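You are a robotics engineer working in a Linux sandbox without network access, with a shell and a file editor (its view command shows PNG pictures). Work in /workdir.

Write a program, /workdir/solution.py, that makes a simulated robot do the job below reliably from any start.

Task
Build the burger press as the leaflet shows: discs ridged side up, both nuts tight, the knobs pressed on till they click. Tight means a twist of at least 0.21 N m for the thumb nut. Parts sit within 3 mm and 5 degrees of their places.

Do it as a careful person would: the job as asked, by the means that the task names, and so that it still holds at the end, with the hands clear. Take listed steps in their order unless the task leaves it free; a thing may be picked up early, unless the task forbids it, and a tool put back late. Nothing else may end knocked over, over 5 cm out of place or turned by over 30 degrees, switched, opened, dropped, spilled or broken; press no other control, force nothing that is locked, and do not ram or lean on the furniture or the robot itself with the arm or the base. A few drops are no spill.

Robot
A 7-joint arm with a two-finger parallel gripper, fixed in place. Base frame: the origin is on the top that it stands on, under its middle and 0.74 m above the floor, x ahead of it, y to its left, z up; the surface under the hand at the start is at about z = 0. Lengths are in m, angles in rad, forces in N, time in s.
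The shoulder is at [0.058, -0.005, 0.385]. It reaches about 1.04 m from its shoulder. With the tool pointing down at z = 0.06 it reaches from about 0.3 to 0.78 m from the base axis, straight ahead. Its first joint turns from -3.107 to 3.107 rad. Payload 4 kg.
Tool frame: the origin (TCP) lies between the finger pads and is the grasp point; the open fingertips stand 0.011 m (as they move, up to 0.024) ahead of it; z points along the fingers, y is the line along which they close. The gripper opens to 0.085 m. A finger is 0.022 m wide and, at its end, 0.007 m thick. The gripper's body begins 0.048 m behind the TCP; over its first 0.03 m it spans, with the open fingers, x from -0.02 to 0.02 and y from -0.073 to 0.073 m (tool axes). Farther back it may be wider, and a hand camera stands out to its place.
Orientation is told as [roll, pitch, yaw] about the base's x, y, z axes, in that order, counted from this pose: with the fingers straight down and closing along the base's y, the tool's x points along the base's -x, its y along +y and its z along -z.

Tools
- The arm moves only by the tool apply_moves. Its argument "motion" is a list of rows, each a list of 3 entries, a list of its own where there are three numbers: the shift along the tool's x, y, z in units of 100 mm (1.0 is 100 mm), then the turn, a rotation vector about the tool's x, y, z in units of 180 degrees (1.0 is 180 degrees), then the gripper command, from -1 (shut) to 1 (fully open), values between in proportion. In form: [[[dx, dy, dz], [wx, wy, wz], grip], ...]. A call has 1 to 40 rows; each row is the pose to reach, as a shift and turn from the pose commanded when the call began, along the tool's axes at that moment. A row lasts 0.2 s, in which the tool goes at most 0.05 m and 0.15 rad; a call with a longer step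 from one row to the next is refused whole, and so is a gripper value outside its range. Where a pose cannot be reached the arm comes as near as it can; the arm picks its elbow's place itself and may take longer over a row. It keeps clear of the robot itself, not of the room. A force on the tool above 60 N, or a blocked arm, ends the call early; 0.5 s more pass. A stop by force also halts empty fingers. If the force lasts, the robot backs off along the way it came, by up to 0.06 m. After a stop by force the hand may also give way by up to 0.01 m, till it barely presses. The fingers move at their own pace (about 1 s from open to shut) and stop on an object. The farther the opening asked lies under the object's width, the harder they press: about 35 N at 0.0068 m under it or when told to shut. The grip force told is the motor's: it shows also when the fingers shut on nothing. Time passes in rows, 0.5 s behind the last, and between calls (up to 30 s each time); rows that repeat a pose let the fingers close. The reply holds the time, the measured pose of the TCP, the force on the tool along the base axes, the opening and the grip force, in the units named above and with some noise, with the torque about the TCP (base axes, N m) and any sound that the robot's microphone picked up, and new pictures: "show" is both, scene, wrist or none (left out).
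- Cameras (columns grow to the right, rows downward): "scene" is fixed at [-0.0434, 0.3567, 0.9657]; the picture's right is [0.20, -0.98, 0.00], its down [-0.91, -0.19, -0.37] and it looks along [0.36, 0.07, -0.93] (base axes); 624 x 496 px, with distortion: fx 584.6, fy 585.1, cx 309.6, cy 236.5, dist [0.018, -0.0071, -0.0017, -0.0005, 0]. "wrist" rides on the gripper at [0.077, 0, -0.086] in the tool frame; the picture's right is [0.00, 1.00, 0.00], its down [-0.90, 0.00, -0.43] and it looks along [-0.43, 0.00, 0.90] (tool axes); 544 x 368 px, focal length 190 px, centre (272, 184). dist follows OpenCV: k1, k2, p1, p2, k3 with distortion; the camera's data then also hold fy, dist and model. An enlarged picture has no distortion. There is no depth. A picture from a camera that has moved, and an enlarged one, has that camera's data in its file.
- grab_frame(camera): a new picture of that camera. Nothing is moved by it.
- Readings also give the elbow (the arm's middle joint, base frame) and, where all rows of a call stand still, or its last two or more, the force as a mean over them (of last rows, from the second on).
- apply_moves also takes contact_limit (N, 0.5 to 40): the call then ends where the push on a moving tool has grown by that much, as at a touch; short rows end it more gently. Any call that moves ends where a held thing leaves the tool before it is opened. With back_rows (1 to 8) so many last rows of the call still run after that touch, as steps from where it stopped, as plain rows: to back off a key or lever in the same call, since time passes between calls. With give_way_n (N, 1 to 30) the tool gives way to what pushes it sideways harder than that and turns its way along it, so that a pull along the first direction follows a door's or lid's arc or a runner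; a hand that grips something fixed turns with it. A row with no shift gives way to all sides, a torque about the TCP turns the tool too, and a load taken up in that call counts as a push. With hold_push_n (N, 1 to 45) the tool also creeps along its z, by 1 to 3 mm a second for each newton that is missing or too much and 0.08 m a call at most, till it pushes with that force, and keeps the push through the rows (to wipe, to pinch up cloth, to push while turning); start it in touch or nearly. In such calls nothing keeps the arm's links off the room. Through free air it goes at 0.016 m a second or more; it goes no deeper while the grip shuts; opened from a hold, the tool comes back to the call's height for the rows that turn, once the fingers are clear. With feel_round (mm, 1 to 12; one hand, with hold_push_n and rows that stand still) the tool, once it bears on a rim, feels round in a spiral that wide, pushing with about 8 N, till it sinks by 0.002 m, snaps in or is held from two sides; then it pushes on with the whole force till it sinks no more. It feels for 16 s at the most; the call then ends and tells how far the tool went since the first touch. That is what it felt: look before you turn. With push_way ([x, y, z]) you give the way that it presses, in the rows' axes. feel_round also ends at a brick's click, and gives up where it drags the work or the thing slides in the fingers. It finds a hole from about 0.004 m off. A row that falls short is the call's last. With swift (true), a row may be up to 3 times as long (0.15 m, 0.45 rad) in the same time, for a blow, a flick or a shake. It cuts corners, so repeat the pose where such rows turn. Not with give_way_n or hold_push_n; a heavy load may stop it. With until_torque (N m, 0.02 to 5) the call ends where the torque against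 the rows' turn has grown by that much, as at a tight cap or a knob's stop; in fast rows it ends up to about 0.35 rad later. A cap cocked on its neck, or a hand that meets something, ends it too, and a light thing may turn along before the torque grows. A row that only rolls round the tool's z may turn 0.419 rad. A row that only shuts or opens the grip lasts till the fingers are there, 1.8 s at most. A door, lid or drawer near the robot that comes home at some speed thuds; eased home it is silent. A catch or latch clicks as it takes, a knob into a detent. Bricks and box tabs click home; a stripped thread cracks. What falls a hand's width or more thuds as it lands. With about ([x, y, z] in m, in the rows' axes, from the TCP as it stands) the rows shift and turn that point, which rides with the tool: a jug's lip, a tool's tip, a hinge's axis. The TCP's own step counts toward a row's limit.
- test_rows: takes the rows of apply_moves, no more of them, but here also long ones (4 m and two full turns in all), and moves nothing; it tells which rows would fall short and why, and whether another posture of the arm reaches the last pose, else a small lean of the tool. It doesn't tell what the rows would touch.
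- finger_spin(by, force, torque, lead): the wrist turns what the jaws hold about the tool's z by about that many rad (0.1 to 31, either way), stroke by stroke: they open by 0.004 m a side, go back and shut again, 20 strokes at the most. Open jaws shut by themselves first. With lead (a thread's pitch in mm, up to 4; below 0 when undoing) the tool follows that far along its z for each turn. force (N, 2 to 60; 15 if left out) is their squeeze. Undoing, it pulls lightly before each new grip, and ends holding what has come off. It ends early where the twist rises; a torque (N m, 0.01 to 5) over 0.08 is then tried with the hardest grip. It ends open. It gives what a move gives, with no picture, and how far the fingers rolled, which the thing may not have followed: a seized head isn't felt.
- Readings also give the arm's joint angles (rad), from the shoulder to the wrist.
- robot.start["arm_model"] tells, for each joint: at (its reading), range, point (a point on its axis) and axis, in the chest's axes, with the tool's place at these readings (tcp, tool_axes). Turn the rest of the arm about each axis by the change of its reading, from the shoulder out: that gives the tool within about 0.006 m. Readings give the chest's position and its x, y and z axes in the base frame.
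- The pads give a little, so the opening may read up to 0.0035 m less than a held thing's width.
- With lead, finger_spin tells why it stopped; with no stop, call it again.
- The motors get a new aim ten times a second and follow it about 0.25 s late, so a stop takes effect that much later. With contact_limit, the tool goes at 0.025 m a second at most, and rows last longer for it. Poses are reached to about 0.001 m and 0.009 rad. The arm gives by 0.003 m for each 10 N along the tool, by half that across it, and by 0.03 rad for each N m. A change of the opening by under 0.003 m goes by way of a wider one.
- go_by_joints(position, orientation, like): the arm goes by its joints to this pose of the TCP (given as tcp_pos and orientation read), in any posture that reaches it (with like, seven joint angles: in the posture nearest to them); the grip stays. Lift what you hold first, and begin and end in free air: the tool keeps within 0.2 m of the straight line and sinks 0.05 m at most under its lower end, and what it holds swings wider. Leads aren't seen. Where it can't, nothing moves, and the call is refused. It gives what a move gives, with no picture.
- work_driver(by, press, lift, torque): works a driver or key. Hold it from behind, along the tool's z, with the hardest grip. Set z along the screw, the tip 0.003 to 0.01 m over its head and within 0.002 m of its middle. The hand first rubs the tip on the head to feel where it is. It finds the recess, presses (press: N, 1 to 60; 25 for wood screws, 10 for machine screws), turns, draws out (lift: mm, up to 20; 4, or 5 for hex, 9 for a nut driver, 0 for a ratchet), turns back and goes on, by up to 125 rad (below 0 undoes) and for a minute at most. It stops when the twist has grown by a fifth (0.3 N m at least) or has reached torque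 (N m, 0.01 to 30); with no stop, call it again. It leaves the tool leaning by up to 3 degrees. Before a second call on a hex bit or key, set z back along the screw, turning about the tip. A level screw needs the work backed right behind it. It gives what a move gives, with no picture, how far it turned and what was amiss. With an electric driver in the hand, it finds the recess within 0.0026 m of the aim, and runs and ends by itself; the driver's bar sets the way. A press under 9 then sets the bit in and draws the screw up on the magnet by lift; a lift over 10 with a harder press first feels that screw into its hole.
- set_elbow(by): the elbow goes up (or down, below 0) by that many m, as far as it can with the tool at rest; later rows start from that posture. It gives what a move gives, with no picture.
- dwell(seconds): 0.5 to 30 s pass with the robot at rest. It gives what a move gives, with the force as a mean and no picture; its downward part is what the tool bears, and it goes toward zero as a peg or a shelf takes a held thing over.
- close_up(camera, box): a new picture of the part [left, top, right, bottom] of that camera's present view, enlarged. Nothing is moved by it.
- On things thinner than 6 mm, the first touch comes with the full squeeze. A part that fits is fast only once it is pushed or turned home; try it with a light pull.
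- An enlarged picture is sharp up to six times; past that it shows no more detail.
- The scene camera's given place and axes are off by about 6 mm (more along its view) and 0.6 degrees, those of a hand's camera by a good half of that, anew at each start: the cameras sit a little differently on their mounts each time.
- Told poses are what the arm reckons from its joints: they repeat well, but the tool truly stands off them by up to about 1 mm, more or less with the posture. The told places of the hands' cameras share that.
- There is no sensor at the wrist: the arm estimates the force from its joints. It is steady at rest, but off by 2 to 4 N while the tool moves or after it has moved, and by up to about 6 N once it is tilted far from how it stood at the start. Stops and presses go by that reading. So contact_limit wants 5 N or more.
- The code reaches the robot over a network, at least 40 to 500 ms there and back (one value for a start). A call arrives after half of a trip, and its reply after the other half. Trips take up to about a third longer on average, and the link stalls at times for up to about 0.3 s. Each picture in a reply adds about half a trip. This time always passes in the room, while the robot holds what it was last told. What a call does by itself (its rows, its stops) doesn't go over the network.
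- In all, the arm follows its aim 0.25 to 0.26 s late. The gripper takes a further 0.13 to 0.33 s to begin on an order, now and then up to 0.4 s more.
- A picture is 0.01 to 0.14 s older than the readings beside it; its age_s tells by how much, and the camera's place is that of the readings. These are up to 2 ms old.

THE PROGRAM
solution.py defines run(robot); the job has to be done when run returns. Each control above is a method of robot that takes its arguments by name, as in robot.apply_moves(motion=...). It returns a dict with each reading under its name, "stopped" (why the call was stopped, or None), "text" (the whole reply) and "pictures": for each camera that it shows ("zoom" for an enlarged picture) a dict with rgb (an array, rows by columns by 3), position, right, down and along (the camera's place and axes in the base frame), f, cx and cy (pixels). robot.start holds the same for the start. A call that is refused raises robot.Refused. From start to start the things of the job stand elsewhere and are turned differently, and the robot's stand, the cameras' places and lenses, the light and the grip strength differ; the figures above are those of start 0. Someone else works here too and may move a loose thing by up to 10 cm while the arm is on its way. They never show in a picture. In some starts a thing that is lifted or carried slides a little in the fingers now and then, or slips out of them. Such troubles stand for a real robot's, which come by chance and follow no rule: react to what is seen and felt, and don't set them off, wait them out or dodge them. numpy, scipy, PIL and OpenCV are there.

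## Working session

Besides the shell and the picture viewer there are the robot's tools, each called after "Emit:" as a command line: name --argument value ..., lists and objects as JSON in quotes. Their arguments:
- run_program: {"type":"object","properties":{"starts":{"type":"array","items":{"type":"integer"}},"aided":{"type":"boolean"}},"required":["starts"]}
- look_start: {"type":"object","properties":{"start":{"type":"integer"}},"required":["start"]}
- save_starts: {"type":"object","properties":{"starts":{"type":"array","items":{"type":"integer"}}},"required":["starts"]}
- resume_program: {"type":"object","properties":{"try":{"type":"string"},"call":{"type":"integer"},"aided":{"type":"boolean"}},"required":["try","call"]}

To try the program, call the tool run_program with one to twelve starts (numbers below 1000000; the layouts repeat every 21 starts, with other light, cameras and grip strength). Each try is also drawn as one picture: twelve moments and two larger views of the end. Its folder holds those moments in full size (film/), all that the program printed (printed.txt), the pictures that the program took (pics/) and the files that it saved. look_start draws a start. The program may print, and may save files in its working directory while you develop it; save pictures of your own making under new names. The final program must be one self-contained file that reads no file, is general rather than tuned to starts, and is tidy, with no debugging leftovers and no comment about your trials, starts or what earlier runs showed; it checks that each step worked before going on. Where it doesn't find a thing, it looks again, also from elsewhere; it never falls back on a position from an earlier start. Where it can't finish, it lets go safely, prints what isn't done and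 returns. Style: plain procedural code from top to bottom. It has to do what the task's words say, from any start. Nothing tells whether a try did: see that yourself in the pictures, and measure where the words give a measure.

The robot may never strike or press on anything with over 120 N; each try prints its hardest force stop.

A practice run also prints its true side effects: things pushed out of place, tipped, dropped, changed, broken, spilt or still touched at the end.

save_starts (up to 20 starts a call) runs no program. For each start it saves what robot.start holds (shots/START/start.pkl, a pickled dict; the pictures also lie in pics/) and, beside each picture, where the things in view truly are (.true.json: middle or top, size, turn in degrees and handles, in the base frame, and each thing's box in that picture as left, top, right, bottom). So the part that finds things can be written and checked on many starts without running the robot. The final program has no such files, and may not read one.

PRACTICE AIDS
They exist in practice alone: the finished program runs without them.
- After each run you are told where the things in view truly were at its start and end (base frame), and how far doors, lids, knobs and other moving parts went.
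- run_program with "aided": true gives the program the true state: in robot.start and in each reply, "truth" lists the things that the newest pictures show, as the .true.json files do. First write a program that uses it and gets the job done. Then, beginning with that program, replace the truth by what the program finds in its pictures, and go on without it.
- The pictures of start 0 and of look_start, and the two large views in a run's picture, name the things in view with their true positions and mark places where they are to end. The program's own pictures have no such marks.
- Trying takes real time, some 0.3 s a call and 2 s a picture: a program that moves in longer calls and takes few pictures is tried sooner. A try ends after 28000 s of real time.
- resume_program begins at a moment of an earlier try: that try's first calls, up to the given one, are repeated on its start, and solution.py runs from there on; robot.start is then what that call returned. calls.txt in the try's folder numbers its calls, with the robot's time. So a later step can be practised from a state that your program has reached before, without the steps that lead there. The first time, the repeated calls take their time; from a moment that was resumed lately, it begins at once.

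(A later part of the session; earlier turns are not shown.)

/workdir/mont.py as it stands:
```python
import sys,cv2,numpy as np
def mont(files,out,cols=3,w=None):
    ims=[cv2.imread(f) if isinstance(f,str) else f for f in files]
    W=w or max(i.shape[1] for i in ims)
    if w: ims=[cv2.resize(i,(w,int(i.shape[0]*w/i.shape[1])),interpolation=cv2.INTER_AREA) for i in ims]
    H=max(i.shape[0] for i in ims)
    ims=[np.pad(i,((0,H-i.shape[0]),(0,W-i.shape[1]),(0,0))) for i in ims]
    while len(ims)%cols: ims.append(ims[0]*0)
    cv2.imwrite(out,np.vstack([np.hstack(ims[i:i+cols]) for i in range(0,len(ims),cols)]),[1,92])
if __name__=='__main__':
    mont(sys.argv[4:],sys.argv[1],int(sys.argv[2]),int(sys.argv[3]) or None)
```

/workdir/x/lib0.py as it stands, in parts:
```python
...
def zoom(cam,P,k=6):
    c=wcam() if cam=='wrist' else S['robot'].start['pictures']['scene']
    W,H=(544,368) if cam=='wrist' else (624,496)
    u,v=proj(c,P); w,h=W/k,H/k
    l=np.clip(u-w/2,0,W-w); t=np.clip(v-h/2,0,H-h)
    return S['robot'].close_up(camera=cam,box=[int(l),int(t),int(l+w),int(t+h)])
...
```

Emit:
run_program --starts '[0,1,2,3,8,9,10,13,14,16,17,19]' --aided true

```text
start 0: the program crashed; ended at 2 s after 2 calls; force stops 0; side effects: none; picture: runs/008_start0/film.png
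truly, at the start (base frame, m): press base middle [0.252, 0.51, 0.051], turned -90.0 degrees; ridged disc middle [0.129, 0.633, 0.006], turned -141.0 degrees; mould ring middle [0.373, 0.524, 0.018], turned -67.0 degrees; press punch middle [0.381, 0.71, 0.058], turned 179.0 degrees; spacer sleeve middle [0.302, 0.093, 0.032], turned 139.0 degrees; ridged disc middle [0.138, 0.538, 0.006], turned -7.0 degrees; mould ring middle [0.397, 0.636, 0.018], turned -10.0 degrees; press punch middle [0.317, 0.818, 0.058], turned 97.0 degrees; spacer sleeve middle [0.366, 0.448, 0.024], turned 72.0 degrees; press bridge middle [0.387, 0.22, 0.024], turned -90.0 degrees; thumb nut middle [0.239, 0.343, 0.017], turned 70.0 degrees; punch knob middle [0.54, 0.252, 0.015], turned -142.0 degrees; thumb nut middle [0.342, 0.225, 0.017], turned -179.0 degrees; punch knob middle [0.25, 0.107, 0.023], turned -134.0 degrees; press parts board middle [0.297, 0.22, 0.009], turned -90.0 degrees
truly, at the end (base frame, m): press base middle [0.252, 0.51, 0.051], turned -90.0 degrees; ridged disc middle [0.129, 0.633, 0.006], turned -141.0 degrees; mould ring middle [0.373, 0.524, 0.018], turned -67.0 degrees; press punch middle [0.381, 0.71, 0.058], turned 179.0 degrees; spacer sleeve middle [0.302, 0.093, 0.032], turned 139.0 degrees; ridged disc middle [0.138, 0.538, 0.006], turned -7.0 degrees; mould ring middle [0.397, 0.636, 0.018], turned -10.0 degrees; press punch middle [0.317, 0.818, 0.058], turned 97.0 degrees; spacer sleeve middle [0.366, 0.448, 0.024], turned 72.0 degrees; press bridge middle [0.387, 0.22, 0.024], turned -90.0 degrees; thumb nut middle [0.239, 0.343, 0.017], turned 70.0 degrees; punch knob middle [0.54, 0.252, 0.015], turned -142.0 degrees; thumb nut middle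 [0.342, 0.225, 0.017], turned -179.0 degrees; punch knob middle [0.25, 0.107, 0.023], turned -134.0 degrees
time_s=1.8 tcp_pos=[0.4582, 0.1033, 0.4204] orienta=[0.0, -0.003, 0.003] contact=[1.3, 0.6, -0.2] wrist_t=[-0.06, 0.19, -0.04] width=0.0851 grasp_f=0.1 joint a=[-0.408, 0.387, -0.962, 1.504, 0.321, 1.414, 2.578] stopped=None{}
Traceback (most recent call last):
  File "solution.py", line 50, in run
    joints([0.06+0.34*np.cos(a),0.34*np.sin(a),0.56],ori(a+np.pi,0.36),[a,-0.1,0,1.4,0,1.5,0])
    ~~~~~~^^^^^^^^^^^^^^^^^^^^^^^^^^^^^^^^^^^^^^^^^^^^^^^^^^^^^^^^^^^^^^^^^^^^^^^^^^^^^^^^^^^^
  File "solution.py", line 28, in joints
    return took(S['robot'].go_by_joints(position=list(map(float,p)),orientation=list(e),**kw),p,R)
                ~~~~~~~~~~~~~~~~~~~~~~~^^^^^^^^^^^^^^^^^^^^^^^^^^^^^^^^^^^^^^^^^^^^^^^^^^^^^^
Refused: it found no way there; nothing moved

start 1: the program crashed; ended at 17 s after 18 calls; force stops 0; side effects: none; picture: runs/008_start1/film.png
truly, at the start (base frame, m): press base middle [0.449, -0.036, 0.051], turned -124.0 degrees; ridged disc middle [0.441, 0.136, 0.006], turned 15.0 degrees; mould ring middle [0.286, 0.015, 0.023], turned 175.0 degrees; press punch middle [0.24, 0.302, 0.054], turned 43.0 degrees; spacer sleeve middle [0.496, -0.347, 0.024], turned -99.0 degrees; ridged disc middle [0.222, -0.068, 0.006], turned 3.0 degrees; mould ring middle [0.303, 0.124, 0.026], turned -45.0 degrees; press punch middle [0.301, 0.244, 0.058], turned -163.0 degrees; spacer sleeve middle [0.337, -0.151, 0.024], turned -176.0 degrees; press bridge middle [0.701, -0.132, 0.021], turned -131.0 degrees; thumb nut middle [0.701, -0.313, 0.017], turned 38.0 degrees; punch knob middle [0.646, -0.385, 0.023], turned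 92.0 degrees; thumb nut middle [0.748, -0.335, 0.017], turned -163.0 degrees; punch knob middle [0.419, -0.248, 0.015], turned 24.0 degrees; press leaflet middle [0.634, 0.167, 0.133], turned -45.0 degrees; pump stand middle [0.422, 0.387, 0.05], turned -45.0 degrees
truly, at the end (base frame, m): press base middle [0.449, -0.036, 0.051], turned -124.0 degrees; ridged disc middle [0.441, 0.136, 0.006], turned 15.0 degrees; mould ring middle [0.286, 0.015, 0.023], turned 175.0 degrees; press punch middle [0.24, 0.302, 0.054], turned 43.0 degrees; spacer sleeve middle [0.496, -0.347, 0.024], turned -99.0 degrees; ridged disc middle [0.222, -0.068, 0.006], turned 3.0 degrees; mould ring middle [0.303, 0.124, 0.026], turned -45.0 degrees; press punch middle [0.301, 0.244, 0.058], turned -163.0 degrees; spacer sleeve middle [0.337, -0.151, 0.024], turned -176.0 degrees; press bridge middle [0.701, -0.132, 0.021], turned -131.0 degrees; thumb nut middle [0.701, -0.313, 0.017], turned 38.0 degrees; punch knob middle [0.646, -0.385, 0.023], turned 92.0 degrees; thumb nut middle [0.748, -0.335, 0.017], turned -163.0 degrees; punch knob middle [0.419, -0.248, 0.015], turned 24.0 degrees
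time_s=1.0 tcp_pos=[0.4659, 0.2798, 0.4208] orienta=[0.0, 0.0, -0.002] contact=[2.8, 0.4, 0.2] wrist_t=[0.03, 0.44, -0.05] width=0.0852 grasp_f=0.0 joint a=[0.438, 0.461, -0.276, 1.229, 0.124, 1.466, 2.442] stopped=None{}
time_s=8.8 tcp_pos=[0.3569, 0.1655, 0.5603] orienta=[0.004, 0.363, -2.629] contact=[1.9, 0.5, -1.4] wrist_t=[0.15, 0.19, 0.08] width=0.0852 grasp_f=0.1 joint a=[0.422, -0.19, -0.061, 1.595, -0.017, 1.374, 0.028] stopped=None{}
time_s=9.7 tcp_pos=[0.357, 0.1656, 0.5603] orienta=[0.004, 0.363, -2.629] contact=[1.5, 0.1, -1.3] wrist_t=[0.2, 0.12, 0.08] width=0.0852 grasp_f=0.0 joint a=[0.422, -0.19, -0.061, 1.595, -0.017, 1.374, 0.028] stopped=None{'mean force': [1.65, 0.29, -1.12]}
time_s=13.9 tcp_pos=[0.3987, -0.0318, 0.5595] orienta=[0.002, 0.358, 3.052] contact=[-0.5, 0.8, -0.3] wrist_t=[-0.27, 0.04, -0.02] width=0.0852 grasp_f=0.1 joint a=[-0.265, -0.185, -0.122, 1.59, -0.04, 1.379, 0.052] stopped=None{}
time_s=14.8 tcp_pos=[0.3985, -0.0314, 0.5597] orienta=[0.004, 0.358, 3.054] contact=[-0.3, 0.6, 0.8] wrist_t=[-0.22, 0.12, -0.07] width=0.0852 grasp_f=0.0 joint a=[-0.264, -0.187, -0.124, 1.592, -0.038, 1.377, 0.051] stopped=None{'mean force': [-0.18, 0.64, 0.34]}
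Traceback (most recent call last):
  File "solution.py", line 50, in run
    joints([0.06+0.34*np.cos(a),0.34*np.sin(a),0.56],ori(a+np.pi,0.36),[a,-0.1,0,1.4,0,1.5,0])
    ~~~~~~^^^^^^^^^^^^^^^^^^^^^^^^^^^^^^^^^^^^^^^^^^^^^^^^^^^^^^^^^^^^^^^^^^^^^^^^^^^^^^^^^^^^
  File "solution.py", line 28, in joints
    return took(S['robot'].go_by_joints(position=list(map(float,p)),orientation=list(e),**kw),p,R)
                ~~~~~~~~~~~~~~~~~~~~~~~^^^^^^^^^^^^^^^^^^^^^^^^^^^^^^^^^^^^^^^^^^^^^^^^^^^^^^
Refused: it found no way there; nothing moved

start 2: the program crashed; ended at 19 s after 18 calls; force stops 0; side effects: none; picture: runs/008_start2/film.png
truly, at the start (base frame, m): press base middle [0.39, -0.033, 0.051], turned -50.0 degrees; ridged disc middle [0.468, 0.084, 0.006], turned 126.0 degrees; mould ring middle [0.272, 0.15, 0.026], turned 156.0 degrees; press punch middle [0.238, 0.302, 0.058], turned -65.0 degrees; spacer sleeve middle [0.723, -0.012, 0.024], turned 102.0 degrees; ridged disc middle [0.241, -0.051, 0.006], turned -40.0 degrees; mould ring middle [0.326, -0.163, 0.018], turned 133.0 degrees; press punch middle [0.331, 0.223, 0.058], turned -45.0 degrees; spacer sleeve middle [0.585, -0.138, 0.032], turned -144.0 degrees; press bridge middle [0.724, -0.119, 0.014], turned -130.0 degrees; thumb nut middle [0.566, -0.015, 0.009], turned -148.0 degrees; punch knob middle [0.735, -0.047, 0.015], turned 43.0 degrees; thumb nut middle [0.753, -0.281, 0.014], turned -134.0 degrees; punch knob middle [0.505, -0.421, 0.015], turned -94.0 degrees; press leaflet middle [0.585, 0.203, 0.133], turned -45.0 degrees; pump stand middle [0.387, 0.422, 0.05], turned -45.0 degrees
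truly, at the end (base frame, m): press base middle [0.39, -0.033, 0.051], turned -50.0 degrees; ridged disc middle [0.468, 0.084, 0.006], turned 126.0 degrees; mould ring middle [0.272, 0.15, 0.026], turned 156.0 degrees; press punch middle [0.238, 0.302, 0.058], turned -65.0 degrees; spacer sleeve middle [0.723, -0.012, 0.024], turned 102.0 degrees; ridged disc middle [0.241, -0.051, 0.006], turned -40.0 degrees; mould ring middle [0.326, -0.163, 0.018], turned 133.0 degrees; press punch middle [0.331, 0.223, 0.058], turned -45.0 degrees; spacer sleeve middle [0.585, -0.138, 0.032], turned -144.0 degrees; press bridge middle [0.724, -0.119, 0.014], turned -130.0 degrees; thumb nut middle [0.566, -0.015, 0.009], turned -148.0 degrees; punch knob middle [0.735, -0.047, 0.015], turned 43.0 degrees; thumb nut middle [0.753, -0.281, 0.014], turned -134.0 degrees; punch knob middle [0.505, -0.421, 0.015], turned -94.0 degrees
time_s=1.1 tcp_pos=[0.46, 0.2888, 0.4199] orienta=[0.0, 0.0, 0.0] contact=[0.7, -1.2, -1.6] wrist_t=[0.18, 0.11, 0.03] width=0.0851 grasp_f=0.1 joint a=[0.487, 0.457, -0.227, 1.234, 0.099, 1.461, 2.438] stopped=None{}
time_s=9.0 tcp_pos=[0.359, 0.1629, 0.5605] orienta=[0.004, 0.361, -2.639] contact=[-0.5, -0.3, -1.0] wrist_t=[0.15, 0.02, -0.17] width=0.0851 grasp_f=0.1 joint a=[0.408, -0.187, -0.063, 1.592, -0.019, 1.375, 0.03] stopped=None{}
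time_s=10.0 tcp_pos=[0.359, 0.1631, 0.5604] orienta=[0.004, 0.361, -2.637] contact=[-0.7, -0.3, -1.0] wrist_t=[0.09, 0.0, -0.19] width=0.0851 grasp_f=0.1 joint a=[0.41, -0.187, -0.063, 1.592, -0.019, 1.375, 0.03] stopped=None{'mean force': [-0.57, -0.25, -0.9]}
time_s=15.2 tcp_pos=[0.3984, -0.0339, 0.5597] orienta=[-0.001, 0.363, 3.046] contact=[0.4, -2.0, -0.7] wrist_t=[0.29, 0.1, -0.08] width=0.0851 grasp_f=0.0 joint a=[-0.23, -0.19, -0.087, 1.597, -0.035, 1.372, 0.045] stopped=None{}
time_s=16.2 tcp_pos=[0.3984, -0.0336, 0.5597] orienta=[0.0, 0.363, 3.048] contact=[0.3, -1.9, -0.9] wrist_t=[0.32, 0.07, -0.07] width=0.0851 grasp_f=0.1 joint a=[-0.229, -0.19, -0.089, 1.597, -0.033, 1.37, 0.045] stopped=None{'mean force': [0.29, -2.01, -0.99]}
Traceback (most recent call last):
  File "solution.py", line 50, in run
    joints([0.06+0.34*np.cos(a),0.34*np.sin(a),0.56],ori(a+np.pi,0.36),[a,-0.1,0,1.4,0,1.5,0])
    ~~~~~~^^^^^^^^^^^^^^^^^^^^^^^^^^^^^^^^^^^^^^^^^^^^^^^^^^^^^^^^^^^^^^^^^^^^^^^^^^^^^^^^^^^^
  File "solution.py", line 28, in joints
    return took(S['robot'].go_by_joints(position=list(map(float,p)),orientation=list(e),**kw),p,R)
                ~~~~~~~~~~~~~~~~~~~~~~~^^^^^^^^^^^^^^^^^^^^^^^^^^^^^^^^^^^^^^^^^^^^^^^^^^^^^^
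Refused: it found no way there; nothing moved

start 3: the program ran to its end; ended at 17 s after 25 calls; force stops 0; side effects: none; picture: runs/008_start3/film.png
truly, at the start (base frame, m): press base middle [0.284, 0.22, 0.051], turned -94.0 degrees; ridged disc middle [0.215, 0.538, 0.014], turned -98.0 degrees; mould ring middle [0.304, 0.526, 0.026], turned -98.0 degrees; press punch middle [0.423, 0.501, 0.058], turned 113.0 degrees; spacer sleeve middle [0.402, 0.273, 0.024], turned -107.0 degrees; ridged disc middle [0.135, 0.269, 0.006], turned 94.0 degrees; mould ring middle [0.177, 0.345, 0.018], turned -175.0 degrees; press punch middle [0.387, 0.341, 0.053], turned -90.0 degrees; spacer sleeve middle [0.164, 0.117, 0.024], turned -71.0 degrees; press bridge middle [0.389, -0.182, 0.021], turned -102.0 degrees; thumb nut middle [0.205, -0.268, 0.009], turned 54.0 degrees; punch knob middle [0.132, -0.069, 0.015], turned -24.0 degrees; thumb nut middle [0.179, -0.232, 0.014], turned -167.0 degrees; punch knob middle [0.405, 0.193, 0.015], turned -85.0 degrees; press leaflet middle [0.557, 0.23, 0.133], turned -90.0 degrees; pump stand middle [0.572, 0.525, 0.05], turned -90.0 degrees
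truly, at the end (base frame, m): press base middle [0.284, 0.22, 0.051], turned -94.0 degrees; ridged disc middle [0.215, 0.538, 0.014], turned -98.0 degrees; mould ring middle [0.304, 0.526, 0.026], turned -98.0 degrees; press punch middle [0.423, 0.501, 0.058], turned 113.0 degrees; spacer sleeve middle [0.402, 0.273, 0.024], turned -107.0 degrees; ridged disc middle [0.135, 0.269, 0.006], turned 94.0 degrees; mould ring middle [0.177, 0.345, 0.018], turned -175.0 degrees; press punch middle [0.387, 0.341, 0.053], turned -90.0 degrees; spacer sleeve middle [0.164, 0.117, 0.024], turned -71.0 degrees; press bridge middle [0.389, -0.182, 0.021], turned -102.0 degrees; thumb nut middle [0.205, -0.268, 0.009], turned 54.0 degrees; punch knob middle [0.132, -0.069, 0.015], turned -24.0 degrees; thumb nut middle [0.179, -0.232, 0.014], turned -167.0 degrees; punch knob middle [0.405, 0.193, 0.015], turned -85.0 degrees
                                                                                                                                                                                                                                                                                                                                                                                                                                                                                                                                                                                                                                                                                                                                                                                                                                                                                                                                                                                                                                                                                                                                                                                                                                                                                                                                                                                                                                                                                                                             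                                                                                                                                                                                                                                                                                                                                                                                                                                                                                                                                                                                                                                                                                                                                                                                                                                                                                                                                                                                                                                  1798036453.596111 1798036480.7025197

start 8: the program ran to its end; ended at 25 s after 25 calls; force stops 0; side effects: none; picture: runs/008_start8/film.png
truly, at the start (base frame, m): press base middle [0.539, 0.182, 0.051], turned -135.0 degrees; ridged disc middle [0.727, 0.427, 0.014], turned -135.0 degrees; mould ring middle [0.908, 0.334, 0.024], turned 36.0 degrees; press punch middle [0.648, 0.324, 0.058], turned -22.0 degrees; spacer sleeve middle [0.395, -0.103, 0.032], turned 66.0 degrees; ridged disc middle [0.507, 0.299, 0.006], turned 159.0 degrees; mould ring middle [0.403, 0.242, 0.018], turned 124.0 degrees; press punch middle [0.742, 0.218, 0.058], turned 51.0 degrees; spacer sleeve middle [0.351, 0.061, 0.032], turned 162.0 degrees; press bridge middle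 [0.268, -0.171, 0.011], turned -47.0 degrees; thumb nut middle [0.464, 0.025, 0.017], turned -50.0 degrees; punch knob middle [0.272, 0.029, 0.023], turned 158.0 degrees; thumb nut middle [0.444, -0.161, 0.017], turned 29.0 degrees; punch knob middle [0.323, -0.024, 0.023], turned 121.0 degrees; press parts board middle [0.366, -0.057, 0.009], turned -128.0 degrees; press leaflet middle [0.768, -0.019, 0.133], turned -135.0 degrees
truly, at the end (base frame, m): press base middle [0.539, 0.182, 0.051], turned -135.0 degrees; ridged disc middle [0.727, 0.427, 0.014], turned -135.0 degrees; mould ring middle [0.908, 0.334, 0.024], turned 36.0 degrees; press punch middle [0.648, 0.324, 0.058], turned -22.0 degrees; spacer sleeve middle [0.395, -0.103, 0.032], turned 66.0 degrees; ridged disc middle [0.507, 0.299, 0.006], turned 159.0 degrees; mould ring middle [0.403, 0.242, 0.018], turned 124.0 degrees; press punch middle [0.742, 0.218, 0.058], turned 51.0 degrees; spacer sleeve middle [0.351, 0.061, 0.032], turned 162.0 degrees; press bridge middle [0.268, -0.171, 0.011], turned -47.0 degrees; thumb nut middle [0.464, 0.025, 0.017], turned -50.0 degrees; punch knob middle [0.272, 0.029, 0.023], turned 158.0 degrees; thumb nut middle [0.444, -0.161, 0.017], turned 29.0 degrees; punch knob middle [0.323, -0.024, 0.023], turned 121.0 degrees
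                                                                                                                                                                                                                                                                                                                                                                                                                                                                                                                                                                                                                                                                                                                                                                                                                                                                                                                                                                                                                                                                                                                                                                                                                                                                                                                                                                                                                                                                                                                                                                                                                                                                                                                                                                                                                                                                                                                                                                                                                                                                                                                                                                                                                                                                                                                                                                                                                                                                                                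                                                               1798036423.9992235 1798036459.804507

start 9: the program crashed; ended at 17 s after 18 calls; force stops 0; side effects: none; picture: runs/008_start9/film.png
truly, at the start (base frame, m): press base middle [0.379, -0.035, 0.051], turned -49.0 degrees; ridged disc middle [0.411, 0.147, 0.006], turned -134.0 degrees; mould ring middle [0.19, 0.217, 0.026], turned 127.0 degrees; press punch middle [0.215, 0.349, 0.054], turned -40.0 degrees; spacer sleeve middle [0.483, -0.169, 0.032], turned -168.0 degrees; ridged disc middle [0.255, -0.156, 0.006], turned -18.0 degrees; mould ring middle [0.266, 0.165, 0.026], turned -45.0 degrees; spacer sleeve middle [0.592, -0.136, 0.032], turned -44.0 degrees; press bridge middle [0.609, -0.088, 0.022], turned -44.0 degrees; thumb nut middle [0.771, -0.038, 0.009], turned -127.0 degrees; punch knob middle [0.548, -0.352, 0.017], turned -39.0 degrees; thumb nut middle [0.514, -0.437, 0.009], turned 75.0 degrees; punch knob middle [0.585, -0.24, 0.023], turned 54.0 degrees; press parts board middle [0.62, -0.2, 0.009], turned -45.0 degrees
truly, at the end (base frame, m): press base middle [0.379, -0.035, 0.051], turned -49.0 degrees; ridged disc middle [0.411, 0.147, 0.006], turned -134.0 degrees; mould ring middle [0.19, 0.217, 0.026], turned 127.0 degrees; press punch middle [0.215, 0.349, 0.054], turned -40.0 degrees; spacer sleeve middle [0.483, -0.169, 0.032], turned -168.0 degrees; ridged disc middle [0.255, -0.156, 0.006], turned -18.0 degrees; mould ring middle [0.266, 0.165, 0.026], turned -45.0 degrees; press punch middle [0.293, 0.287, 0.058], turned -93.0 degrees; spacer sleeve middle [0.592, -0.136, 0.032], turned -44.0 degrees; press bridge middle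 [0.609, -0.088, 0.022], turned -44.0 degrees; thumb nut middle [0.771, -0.038, 0.009], turned -127.0 degrees; punch knob middle [0.548, -0.352, 0.017], turned -39.0 degrees; thumb nut middle [0.514, -0.437, 0.009], turned 75.0 degrees; punch knob middle [0.585, -0.24, 0.023], turned 54.0 degrees
time_s=1.4 tcp_pos=[0.4311, -0.2246, 0.4207] orienta=[-0.002, -0.003, 0.002] contact=[0.8, -0.5, 1.4] wrist_t=[0.16, 0.07, 0.09] width=0.0853 grasp_f=0.1 joint a=[-0.188, 0.311, 0.503, 1.468, -0.152, 1.398, -2.445] stopped=None{}
time_s=9.3 tcp_pos=[0.3603, 0.16, 0.56] orienta=[-0.002, 0.365, -2.656] contact=[1.3, -0.7, 0.8] wrist_t=[0.09, 0.26, 0.14] width=0.0853 grasp_f=0.0 joint a=[0.457, -0.192, -0.019, 1.599, -0.009, 1.37, 0.01] stopped=None{}
time_s=10.2 tcp_pos=[0.3604, 0.16, 0.56] orienta=[-0.002, 0.365, -2.656] contact=[1.1, -1.1, 0.1] wrist_t=[0.18, 0.17, 0.11] width=0.0853 grasp_f=0.1 joint a=[0.457, -0.192, -0.019, 1.599, -0.009, 1.37, 0.009] stopped=None{'mean force': [1.16, -1.04, 0.25]}
time_s=14.3 tcp_pos=[0.3977, -0.037, 0.5605] orienta=[-0.004, 0.357, 3.035] contact=[1.1, 0.5, -0.1] wrist_t=[0.08, 0.31, -0.02] width=0.0853 grasp_f=0.1 joint a=[-0.229, -0.185, -0.08, 1.588, -0.033, 1.382, 0.044] stopped=None{}
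time_s=15.2 tcp_pos=[0.3978, -0.0367, 0.5604] orienta=[-0.002, 0.356, 3.037] contact=[1.3, -0.6, -0.3] wrist_t=[0.18, 0.27, 0.01] width=0.0853 grasp_f=0.1 joint a=[-0.229, -0.185, -0.08, 1.588, -0.031, 1.381, 0.042] stopped=None{'mean force': [1.21, -0.12, -0.18]}
Traceback (most recent call last):
  File "solution.py", line 50, in run
    joints([0.06+0.34*np.cos(a),0.34*np.sin(a),0.56],ori(a+np.pi,0.36),[a,-0.1,0,1.4,0,1.5,0])
    ~~~~~~^^^^^^^^^^^^^^^^^^^^^^^^^^^^^^^^^^^^^^^^^^^^^^^^^^^^^^^^^^^^^^^^^^^^^^^^^^^^^^^^^^^^
  File "solution.py", line 28, in joints
    return took(S['robot'].go_by_joints(position=list(map(float,p)),orientation=list(e),**kw),p,R)
                ~~~~~~~~~~~~~~~~~~~~~~~^^^^^^^^^^^^^^^^^^^^^^^^^^^^^^^^^^^^^^^^^^^^^^^^^^^^^^
Refused: it found no way there; nothing moved

start 10: the program ran to its end; ended at 25 s after 25 calls; force stops 0; side effects: none; picture: runs/008_start10/film.png
truly, at the start (base frame, m): press base middle [0.304, 0.162, 0.051], turned 138.0 degrees; ridged disc middle [0.556, 0.138, 0.006], turned -37.0 degrees; mould ring middle [0.653, 0.166, 0.026], turned 11.0 degrees; press punch middle [0.805, 0.253, 0.058], turned 79.0 degrees; spacer sleeve middle [0.418, 0.231, 0.024], turned -92.0 degrees; ridged disc middle [0.74, 0.325, 0.014], turned -180.0 degrees; mould ring middle [0.511, 0.224, 0.018], turned -147.0 degrees; press punch middle [0.544, -0.005, 0.05], turned -169.0 degrees; spacer sleeve middle [0.216, 0.024, 0.01], turned -155.0 degrees; press bridge middle [0.157, -0.251, 0.017], turned 8.0 degrees; thumb nut middle [0.446, 0.18, 0.009], turned -102.0 degrees; punch knob middle [0.294, -0.15, 0.023], turned 29.0 degrees; thumb nut middle [0.474, 0.023, 0.009], turned -124.0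 degrees; punch knob middle [0.457, -0.24, 0.015], turned -169.0 degrees; mould board middle [0.689, 0.259, 0.004], turned -137.0 degrees
truly, at the end (base frame, m): press base middle [0.304, 0.162, 0.051], turned 138.0 degrees; ridged disc middle [0.556, 0.138, 0.006], turned -37.0 degrees; mould ring middle [0.653, 0.166, 0.026], turned 11.0 degrees; press punch middle [0.805, 0.253, 0.058], turned 79.0 degrees; spacer sleeve middle [0.418, 0.231, 0.024], turned -92.0 degrees; ridged disc middle [0.74, 0.325, 0.014], turned -180.0 degrees; mould ring middle [0.511, 0.224, 0.018], turned -147.0 degrees; press punch middle [0.544, -0.005, 0.05], turned -169.0 degrees; spacer sleeve middle [0.216, 0.024, 0.01], turned -155.0 degrees; press bridge middle [0.157, -0.251, 0.017], turned 8.0 degrees; thumb nut middle [0.446, 0.18, 0.009], turned -102.0 degrees; punch knob middle [0.294, -0.15, 0.023], turned 29.0 degrees; thumb nut middle [0.474, 0.023, 0.009], turned -124.0 degrees; punch knob middle [0.457, -0.24, 0.015], turned -169.0 degrees
                                                                                                                                                                                                                                                                                                                                                                                                                                                                                                                                                                                                                                                                                                                                                                                                                                                                                                                                                                                                                                                                                                                                                                                                                                                                                                                                                                                        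                                                                                                                                                                                                                                                                                                                                                                                                                                                                                                                                                                                                                                                                                                                                                                                                                                                                                                                                                                                                                                                                                                                                                                       1798036446.786083 1798036479.1066296

start 13: the program crashed; ended at 15 s after 18 calls; force stops 0; side effects: none; picture: runs/008_start13/film.png
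truly, at the start (base frame, m): press base middle [0.391, 0.027, 0.051], turned -132.0 degrees; ridged disc middle [0.53, -0.036, 0.006], turned -14.0 degrees; mould ring middle [0.657, 0.21, 0.026], turned -141.0 degrees; press punch middle [0.73, 0.156, 0.058], turned 112.0 degrees; spacer sleeve middle [0.284, 0.073, 0.024], turned -157.0 degrees; ridged disc middle [0.52, 0.221, 0.014], turned -135.0 degrees; mould ring middle [0.584, 0.157, 0.026], turned -135.0 degrees; press punch middle [0.646, 0.083, 0.058], turned -1.0 degrees; spacer sleeve middle [0.408, -0.136, 0.024], turned 82.0 degrees; press bridge middle [0.225, -0.327, 0.022], turned 27.0 degrees; thumb nut middle [0.148, -0.072, 0.012], turned 89.0 degrees; punch knob middle [0.219, -0.033, 0.023], turned -115.0 degrees; thumb nut middle [0.077, -0.297, 0.009], turned 172.0 degrees; punch knob middle [0.165, -0.173, 0.023], turned -159.0 degrees; mould board middle [0.617, 0.19, 0.004], turned -135.0 degrees
truly, at the end (base frame, m): press base middle [0.391, 0.027, 0.051], turned -132.0 degrees; ridged disc middle [0.53, -0.036, 0.006], turned -14.0 degrees; mould ring middle [0.657, 0.21, 0.026], turned -141.0 degrees; press punch middle [0.73, 0.156, 0.058], turned 112.0 degrees; spacer sleeve middle [0.284, 0.073, 0.024], turned -157.0 degrees; ridged disc middle [0.52, 0.221, 0.014], turned -135.0 degrees; mould ring middle [0.584, 0.157, 0.026], turned -135.0 degrees; press punch middle [0.646, 0.083, 0.058], turned -1.0 degrees; spacer sleeve middle [0.408, -0.136, 0.024], turned 82.0 degrees; press bridge middle [0.225, -0.327, 0.022], turned 27.0 degrees; thumb nut middle [0.148, -0.072, 0.012], turned 89.0 degrees; punch knob middle [0.219, -0.033, 0.023], turned -115.0 degrees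; thumb nut middle [0.077, -0.297, 0.009], turned 172.0 degrees; punch knob middle [0.165, -0.173, 0.023], turned -159.0 degrees
time_s=1.2 tcp_pos=[0.4374, 0.1889, 0.4202] orienta=[0.001, 0.0, 0.0] contact=[-0.6, -0.2, -2.1] wrist_t=[0.1, -0.04, 0.01] width=0.0852 grasp_f=0.0 joint a=[-0.007, 0.342, -0.661, 1.475, 0.211, 1.396, 2.477] stopped=None{}
time_s=9.0 tcp_pos=[0.3239, 0.2137, 0.5599] orienta=[0.004, 0.36, -2.457] contact=[2.2, -1.2, -1.4] wrist_t=[0.01, 0.21, 0.03] width=0.0852 grasp_f=0.1 joint a=[0.497, -0.188, -0.133, 1.592, -0.04, 1.377, 0.052] stopped=None{}
time_s=9.8 tcp_pos=[0.3239, 0.2137, 0.5598] orienta=[0.004, 0.358, -2.457] contact=[2.2, -1.4, -1.1] wrist_t=[0.03, 0.22, 0.05] width=0.0852 grasp_f=0.0 joint a=[0.497, -0.187, -0.133, 1.592, -0.04, 1.377, 0.052] stopped=None{'mean force': [2.12, -1.27, -1.21]}
time_s=12.8 tcp_pos=[0.3988, 0.0274, 0.5597] orienta=[-0.003, 0.356, -3.065] contact=[-0.7, -0.8, -0.4] wrist_t=[0.13, 0.01, 0.09] width=0.0852 grasp_f=0.1 joint a=[-0.042, -0.187, -0.084, 1.592, -0.031, 1.379, 0.035] stopped=None{}
time_s=13.6 tcp_pos=[0.3988, 0.0279, 0.5599] orienta=[-0.002, 0.358, -3.063] contact=[-0.4, -1.5, -0.5] wrist_t=[0.26, 0.01, 0.1] width=0.0852 grasp_f=0.0 joint a=[-0.042, -0.187, -0.086, 1.592, -0.03, 1.379, 0.033] stopped=None{'mean force': [-0.49, -1.39, -0.64]}
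Traceback (most recent call last):
  File "solution.py", line 50, in run
    joints([0.06+0.34*np.cos(a),0.34*np.sin(a),0.56],ori(a+np.pi,0.36),[a,-0.1,0,1.4,0,1.5,0])
    ~~~~~~^^^^^^^^^^^^^^^^^^^^^^^^^^^^^^^^^^^^^^^^^^^^^^^^^^^^^^^^^^^^^^^^^^^^^^^^^^^^^^^^^^^^
  File "solution.py", line 28, in joints
    return took(S['robot'].go_by_joints(position=list(map(float,p)),orientation=list(e),**kw),p,R)
                ~~~~~~~~~~~~~~~~~~~~~~~^^^^^^^^^^^^^^^^^^^^^^^^^^^^^^^^^^^^^^^^^^^^^^^^^^^^^^
Refused: it found no way there; nothing moved

start 14: the program crashed; ended at 2 s after 2 calls; force stops 0; side effects: none; picture: runs/008_start14/film.png
truly, at the start (base frame, m): press base middle [0.365, 0.27, 0.051], turned -90.0 degrees; ridged disc middle [0.017, 0.426, 0.011], turned -90.0 degrees; mould ring middle [0.24, 0.183, 0.023], turned 33.0 degrees; press punch middle [0.103, 0.403, 0.058], turned 75.0 degrees; spacer sleeve middle [0.425, 0.092, 0.024], turned -104.0 degrees; ridged disc middle [0.269, 0.422, 0.006], turned 83.0 degrees; mould ring middle [0.221, 0.294, 0.026], turned -103.0 degrees; press punch middle [0.176, 0.392, 0.058], turned 0.0 degrees; spacer sleeve middle [0.773, 0.315, 0.032], turned -136.0 degrees; press bridge middle [0.628, 0.389, 0.023], turned 177.0 degrees; thumb nut middle [0.849, 0.204, 0.009], turned -102.0 degrees; punch knob middle [0.707, 0.282, 0.023], turned 20.0 degrees; thumb nut middle [0.542, 0.172, 0.013], turned 162.0 degrees; punch knob middle [0.659, 0.076, 0.015], turned -79.0 degrees; press leaflet middle [0.383, 0.566, 0.133], turned 1.0 degrees; pump stand middle [0.075, 0.572, 0.05], turned 0.0 degrees
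truly, at the end (base frame, m): press base middle [0.365, 0.27, 0.051], turned -90.0 degrees; ridged disc middle [0.017, 0.426, 0.011], turned -90.0 degrees; mould ring middle [0.24, 0.183, 0.023], turned 33.0 degrees; press punch middle [0.103, 0.403, 0.058], turned 75.0 degrees; spacer sleeve middle [0.425, 0.092, 0.024], turned -104.0 degrees; ridged disc middle [0.269, 0.422, 0.006], turned 83.0 degrees; mould ring middle [0.221, 0.294, 0.026], turned -103.0 degrees; press punch middle [0.176, 0.392, 0.058], turned 0.0 degrees; spacer sleeve middle [0.773, 0.315, 0.032], turned -136.0 degrees; press bridge middle [0.628, 0.389, 0.023], turned 177.0 degrees; thumb nut middle [0.849, 0.204, 0.009], turned -102.0 degrees; punch knob middle [0.707, 0.282, 0.023], turned 20.0 degrees; thumb nut middle [0.542, 0.172, 0.013], turned 162.0 degrees; punch knob middle [0.659, 0.076, 0.015], turned -79.0 degrees; press leaflet middle [0.383, 0.566, 0.133], turned 1.0 degrees; pump stand middle [0.075, 0.572, 0.05], turned 0.0 degrees
time_s=1.7 tcp_pos=[0.1876, 0.5122, 0.4204] orienta=[0.002, 0.0, 0.0] contact=[-0.7, 0.3, -2.0] wrist_t=[0.0, -0.28, -0.09] width=0.0853 grasp_f=0.0 joint a=[1.299, 0.534, -0.049, 1.093, 0.024, 1.515, 1.799] stopped=None{}
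Traceback (most recent call last):
  File "solution.py", line 50, in run
    joints([0.06+0.34*np.cos(a),0.34*np.sin(a),0.56],ori(a+np.pi,0.36),[a,-0.1,0,1.4,0,1.5,0])
    ~~~~~~^^^^^^^^^^^^^^^^^^^^^^^^^^^^^^^^^^^^^^^^^^^^^^^^^^^^^^^^^^^^^^^^^^^^^^^^^^^^^^^^^^^^
  File "solution.py", line 28, in joints
    return took(S['robot'].go_by_joints(position=list(map(float,p)),orientation=list(e),**kw),p,R)
                ~~~~~~~~~~~~~~~~~~~~~~~^^^^^^^^^^^^^^^^^^^^^^^^^^^^^^^^^^^^^^^^^^^^^^^^^^^^^^
Refused: it found no way there; nothing moved

start 16: the program crashed; ended at 22 s after 18 calls; force stops 0; side effects: none; picture: runs/008_start16/film.png
truly, at the start (base frame, m): press base middle [0.394, 0.036, 0.051], turned -143.0 degrees; ridged disc middle [0.497, -0.038, 0.006], turned -131.0 degrees; mould ring middle [0.569, 0.027, 0.018], turned 129.0 degrees; press punch middle [0.72, 0.187, 0.058], turned -35.0 degrees; spacer sleeve middle [0.134, -0.18, 0.032], turned -147.0 degrees; ridged disc middle [0.436, -0.091, 0.006], turned -104.0 degrees; mould ring middle [0.355, 0.188, 0.018], turned 47.0 degrees; press punch middle [0.607, 0.198, 0.058], turned 103.0 degrees; spacer sleeve middle [0.347, -0.097, 0.01], turned 115.0 degrees; press bridge middle [0.258, -0.355, 0.014], turned -135.0 degrees; thumb nut middle [0.216, -0.192, 0.017], turned 173.0 degrees; punch knob middle [0.231, 0.077, 0.015], turned -120.0 degrees; thumb nut middle [0.329, 0.123, 0.009], turned 53.0 degrees; punch knob middle [0.235, -0.093, 0.023], turned -85.0 degrees; press leaflet middle [0.627, -0.16, 0.133], turned -135.0 degrees; mould board middle [0.623, 0.203, 0.004], turned -139.0 degrees
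truly, at the end (base frame, m): press base middle [0.394, 0.036, 0.051], turned -143.0 degrees; ridged disc middle [0.497, -0.038, 0.006], turned -131.0 degrees; mould ring middle [0.569, 0.027, 0.018], turned 129.0 degrees; press punch middle [0.72, 0.187, 0.058], turned -35.0 degrees; spacer sleeve middle [0.134, -0.18, 0.032], turned -147.0 degrees; ridged disc middle [0.436, -0.091, 0.006], turned -104.0 degrees; mould ring middle [0.355, 0.188, 0.018], turned 47.0 degrees; press punch middle [0.607, 0.198, 0.058], turned 103.0 degrees; spacer sleeve middle [0.347, -0.097, 0.01], turned 115.0 degrees; press bridge middle [0.258, -0.355, 0.014], turned -135.0 degrees; thumb nut middle [0.216, -0.192, 0.017], turned 173.0 degrees; punch knob middle [0.231, 0.077, 0.015], turned -120.0 degrees; thumb nut middle [0.329, 0.123, 0.009], turned 53.0 degrees; punch knob middle [0.235, -0.093, 0.023], turned -85.0 degrees
time_s=1.9 tcp_pos=[0.5436, -0.0021, 0.4201] orienta=[0.0, -0.004, 0.0] contact=[1.0, 0.1, -1.0] wrist_t=[-0.13, 0.11, -0.09] width=0.0853 grasp_f=0.0 joint a=[-0.583, 0.644, -1.127, 1.255, 0.574, 1.573, 2.691] stopped=None{}
time_s=10.6 tcp_pos=[0.3186, 0.2207, 0.5597] orienta=[0.003, 0.361, -2.433] contact=[3.2, -0.5, -1.5] wrist_t=[-0.03, 0.33, 0.08] width=0.0853 grasp_f=0.0 joint a=[0.513, -0.188, -0.141, 1.593, -0.042, 1.374, 0.052] stopped=None{}
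time_s=11.6 tcp_pos=[0.3187, 0.2207, 0.5597] orienta=[0.003, 0.361, -2.433] contact=[3.4, -0.4, -1.0] wrist_t=[-0.05, 0.36, 0.11] width=0.0853 grasp_f=0.0 joint a=[0.513, -0.188, -0.14, 1.593, -0.042, 1.374, 0.054] stopped=None{'mean force': [3.38, -0.35, -1.19]}
time_s=17.2 tcp_pos=[0.3978, 0.0359, 0.5604] orienta=[-0.004, 0.36, -3.033] contact=[2.8, 0.8, -1.6] wrist_t=[-0.34, 0.49, -0.03] width=0.0853 grasp_f=0.1 joint a=[-0.059, -0.188, -0.112, 1.592, -0.044, 1.377, 0.054] stopped=None{}
time_s=18.3 tcp_pos=[0.3983, 0.0365, 0.56] orienta=[-0.002, 0.361, -3.032] contact=[2.2, 0.5, -1.6] wrist_t=[-0.31, 0.41, -0.02] width=0.0853 grasp_f=0.1 joint a=[-0.058, -0.188, -0.113, 1.592, -0.042, 1.377, 0.052] stopped=None{'mean force': [2.37, 0.49, -1.7]}
Traceback (most recent call last):
  File "solution.py", line 50, in run
    joints([0.06+0.34*np.cos(a),0.34*np.sin(a),0.56],ori(a+np.pi,0.36),[a,-0.1,0,1.4,0,1.5,0])
    ~~~~~~^^^^^^^^^^^^^^^^^^^^^^^^^^^^^^^^^^^^^^^^^^^^^^^^^^^^^^^^^^^^^^^^^^^^^^^^^^^^^^^^^^^^
  File "solution.py", line 28, in joints
    return took(S['robot'].go_by_joints(position=list(map(float,p)),orientation=list(e),**kw),p,R)
                ~~~~~~~~~~~~~~~~~~~~~~~^^^^^^^^^^^^^^^^^^^^^^^^^^^^^^^^^^^^^^^^^^^^^^^^^^^^^^
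Refused: it found no way there; nothing moved

start 17: the program ran to its end; ended at 25 s after 25 calls; force stops 0; side effects: none; picture: runs/008_start17/film.png
truly, at the start (base frame, m): press base middle [0.403, 0.17, 0.051], turned 98.0 degrees; ridged disc middle [0.029, 0.291, 0.013], turned -139.0 degrees; mould ring middle [0.156, 0.325, 0.026], turned -133.0 degrees; press punch middle [0.04, 0.402, 0.058], turned 160.0 degrees; spacer sleeve middle [0.504, 0.23, 0.01], turned 85.0 degrees; ridged disc middle [0.249, 0.295, 0.01], turned 172.0 degrees; mould ring middle [0.271, 0.383, 0.018], turned 108.0 degrees; press punch middle [0.363, 0.384, 0.05], turned -51.0 degrees; spacer sleeve middle [0.714, 0.185, 0.032], turned 10.0 degrees; press bridge middle [0.71, 0.361, 0.014], turned 89.0 degrees; thumb nut middle [0.644, 0.446, 0.009], turned 48.0 degrees; punch knob middle [0.677, 0.123, 0.015], turned 173.0 degrees; thumb nut middle [0.55, 0.162, 0.013], turned 2.0 degrees; punch knob middle [0.789, 0.316, 0.023], turned 126.0 degrees; press leaflet middle [0.389, 0.562, 0.133], turned 0.0 degrees; mould board middle [0.13, 0.302, 0.004], turned 0.0 degrees
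truly, at the end (base frame, m): press base middle [0.403, 0.17, 0.051], turned 98.0 degrees; ridged disc middle [0.029, 0.291, 0.013], turned -139.0 degrees; mould ring middle [0.156, 0.325, 0.026], turned -133.0 degrees; press punch middle [0.04, 0.402, 0.058], turned 160.0 degrees; spacer sleeve middle [0.504, 0.23, 0.01], turned 85.0 degrees; ridged disc middle [0.249, 0.295, 0.01], turned 172.0 degrees; mould ring middle [0.271, 0.383, 0.018], turned 108.0 degrees; press punch middle [0.363, 0.384, 0.05], turned -51.0 degrees; spacer sleeve middle [0.714, 0.185, 0.032], turned 10.0 degrees; press bridge middle [0.71, 0.361, 0.014], turned 89.0 degrees; thumb nut middle [0.644, 0.446, 0.009], turned 48.0 degrees; punch knob middle [0.677, 0.123, 0.015], turned 173.0 degrees; thumb nut middle [0.55, 0.162, 0.013], turned 2.0 degrees; punch knob middle [0.789, 0.316, 0.023], turned 126.0 degrees
                                                                                                                                                                                                                                                                                                                                                                                                                                                                                                                                                                                                                                                                                                                                                                                                                                                                                                                                                                                                                                                                                                                                                                                                                                                                                                                                                                                                                                                                                                                                               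                                                                                                                                                                                                                                                                                                                                                                                                                                                                                                                                                                                                                                                                                                                                                                                                                                                                                                                                                                                                                1798036407.609762 1798036442.2480993

start 19: the program ran to its end; ended at 17 s after 25 calls; force stops 0; side effects: none; picture: runs/008_start19/film.png
truly, at the start (base frame, m): press base middle [0.384, 0.175, 0.051], turned -44.0 degrees; ridged disc middle [0.656, 0.356, 0.014], turned -135.0 degrees; mould ring middle [0.6, 0.125, 0.018], turned -22.0 degrees; press punch middle [0.762, 0.351, 0.054], turned 73.0 degrees; spacer sleeve middle [0.553, 0.063, 0.024], turned -104.0 degrees; ridged disc middle [0.591, 0.291, 0.014], turned -135.0 degrees; mould ring middle [0.703, 0.233, 0.026], turned 55.0 degrees; press punch middle [0.847, 0.272, 0.054], turned 38.0 degrees; spacer sleeve middle [0.127, -0.204, 0.024], turned 70.0 degrees; press bridge middle [0.358, -0.189, 0.024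], turned -135.0 degrees; thumb nut middle [0.515, -0.27, 0.009], turned -126.0 degrees; punch knob middle [0.511, -0.029, 0.015], turned -158.0 degrees; thumb nut middle [0.461, -0.075, 0.009], turned -32.0 degrees; punch knob middle [0.435, -0.302, 0.015], turned 13.0 degrees
truly, at the end (base frame, m): press base middle [0.384, 0.175, 0.051], turned -44.0 degrees; ridged disc middle [0.656, 0.356, 0.014], turned -135.0 degrees; mould ring middle [0.6, 0.125, 0.018], turned -22.0 degrees; press punch middle [0.762, 0.351, 0.054], turned 73.0 degrees; spacer sleeve middle [0.553, 0.063, 0.024], turned -104.0 degrees; ridged disc middle [0.591, 0.291, 0.014], turned -135.0 degrees; mould ring middle [0.703, 0.233, 0.026], turned 55.0 degrees; press punch middle [0.847, 0.272, 0.054], turned 38.0 degrees; spacer sleeve middle [0.127, -0.204, 0.024], turned 70.0 degrees; press bridge middle [0.358, -0.189, 0.024], turned -135.0 degrees; thumb nut middle [0.515, -0.27, 0.009], turned -126.0 degrees; punch knob middle [0.511, -0.029, 0.015], turned -158.0 degrees; thumb nut middle [0.461, -0.075, 0.009], turned -32.0 degrees; punch knob middle [0.435, -0.302, 0.015], turned 13.0 degrees
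                                                                                                                                                                                                                                                                                                                                                                                                                                                                                                                                                                                                                                                                                                                                                                                                                                                                                                                                                                                                                                                                                                                                                                                                                                                                                                                                                                                                                                                                                                                                                                                                                                                                                                                                                                                                                                                                                                                                                                                                                                                                                                                                                                                                                                                                                                                                                                                                                                                                                                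                                                               1798036408.940517 1798036437.3859274
```

```bash
cd /workdir
cat > x/io0.py <<'E'
import json,glob,cv2,numpy as np,pickle
def load(f):
    c=json.load(open(f[:-4]+'.json'))
    c={k:(np.array(v) if isinstance(v,list) else v) for k,v in c.items()}
    c['rgb']=cv2.imread(f)[:,:,::-1].copy(); return c
def proj(c,P):
    d=np.array(P)-c['position']; z=d@c['along']
    return np.stack([c['cx']+c['f']*(d@c['right'])/z,c['cy']+c['f']*(d@c['down'])/z],-1)
def ray(c,u,v): return c['along']+c['right']*(u-c['cx'])/c['f']+c['down']*(v-c['cy'])/c['f']
E
python3 - <<'E'
import sys; sys.path.insert(0,'x')
from io0 import *
from mont import mont
fs=sorted(glob.glob('runs/008_start3/pics/*zoom.png'))
cs=[load(f) for f in fs]
for c in cs[:6]: print(c['f'],c['cx'],c['cy'],c['rgb'].shape,c['position'],c['along'])
mont(fs[6:18],'v/a.jpg',3)
E
```

```text
568.5 813.0 550.0 (368, 544, 3) [0.1332 0.3754 0.6677] [-0.0099 -0.0855 -0.9963]
568.5 272.0 550.0 (368, 544, 3) [0.1332 0.3754 0.6677] [-0.0099 -0.0855 -0.9963]
568.5 -269.0 550.0 (368, 544, 3) [0.1332 0.3754 0.6677] [-0.0099 -0.0855 -0.9963]
568.5 813.0 185.5 (368, 544, 3) [0.1332 0.3754 0.6677] [-0.0099 -0.0855 -0.9963]
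568.5 272.0 185.5 (368, 544, 3) [0.1332 0.3754 0.6677] [-0.0099 -0.0855 -0.9963]
568.5 -269.0 185.5 (368, 544, 3) [0.1332 0.3754 0.6677] [-0.0099 -0.0855 -0.9963]
```

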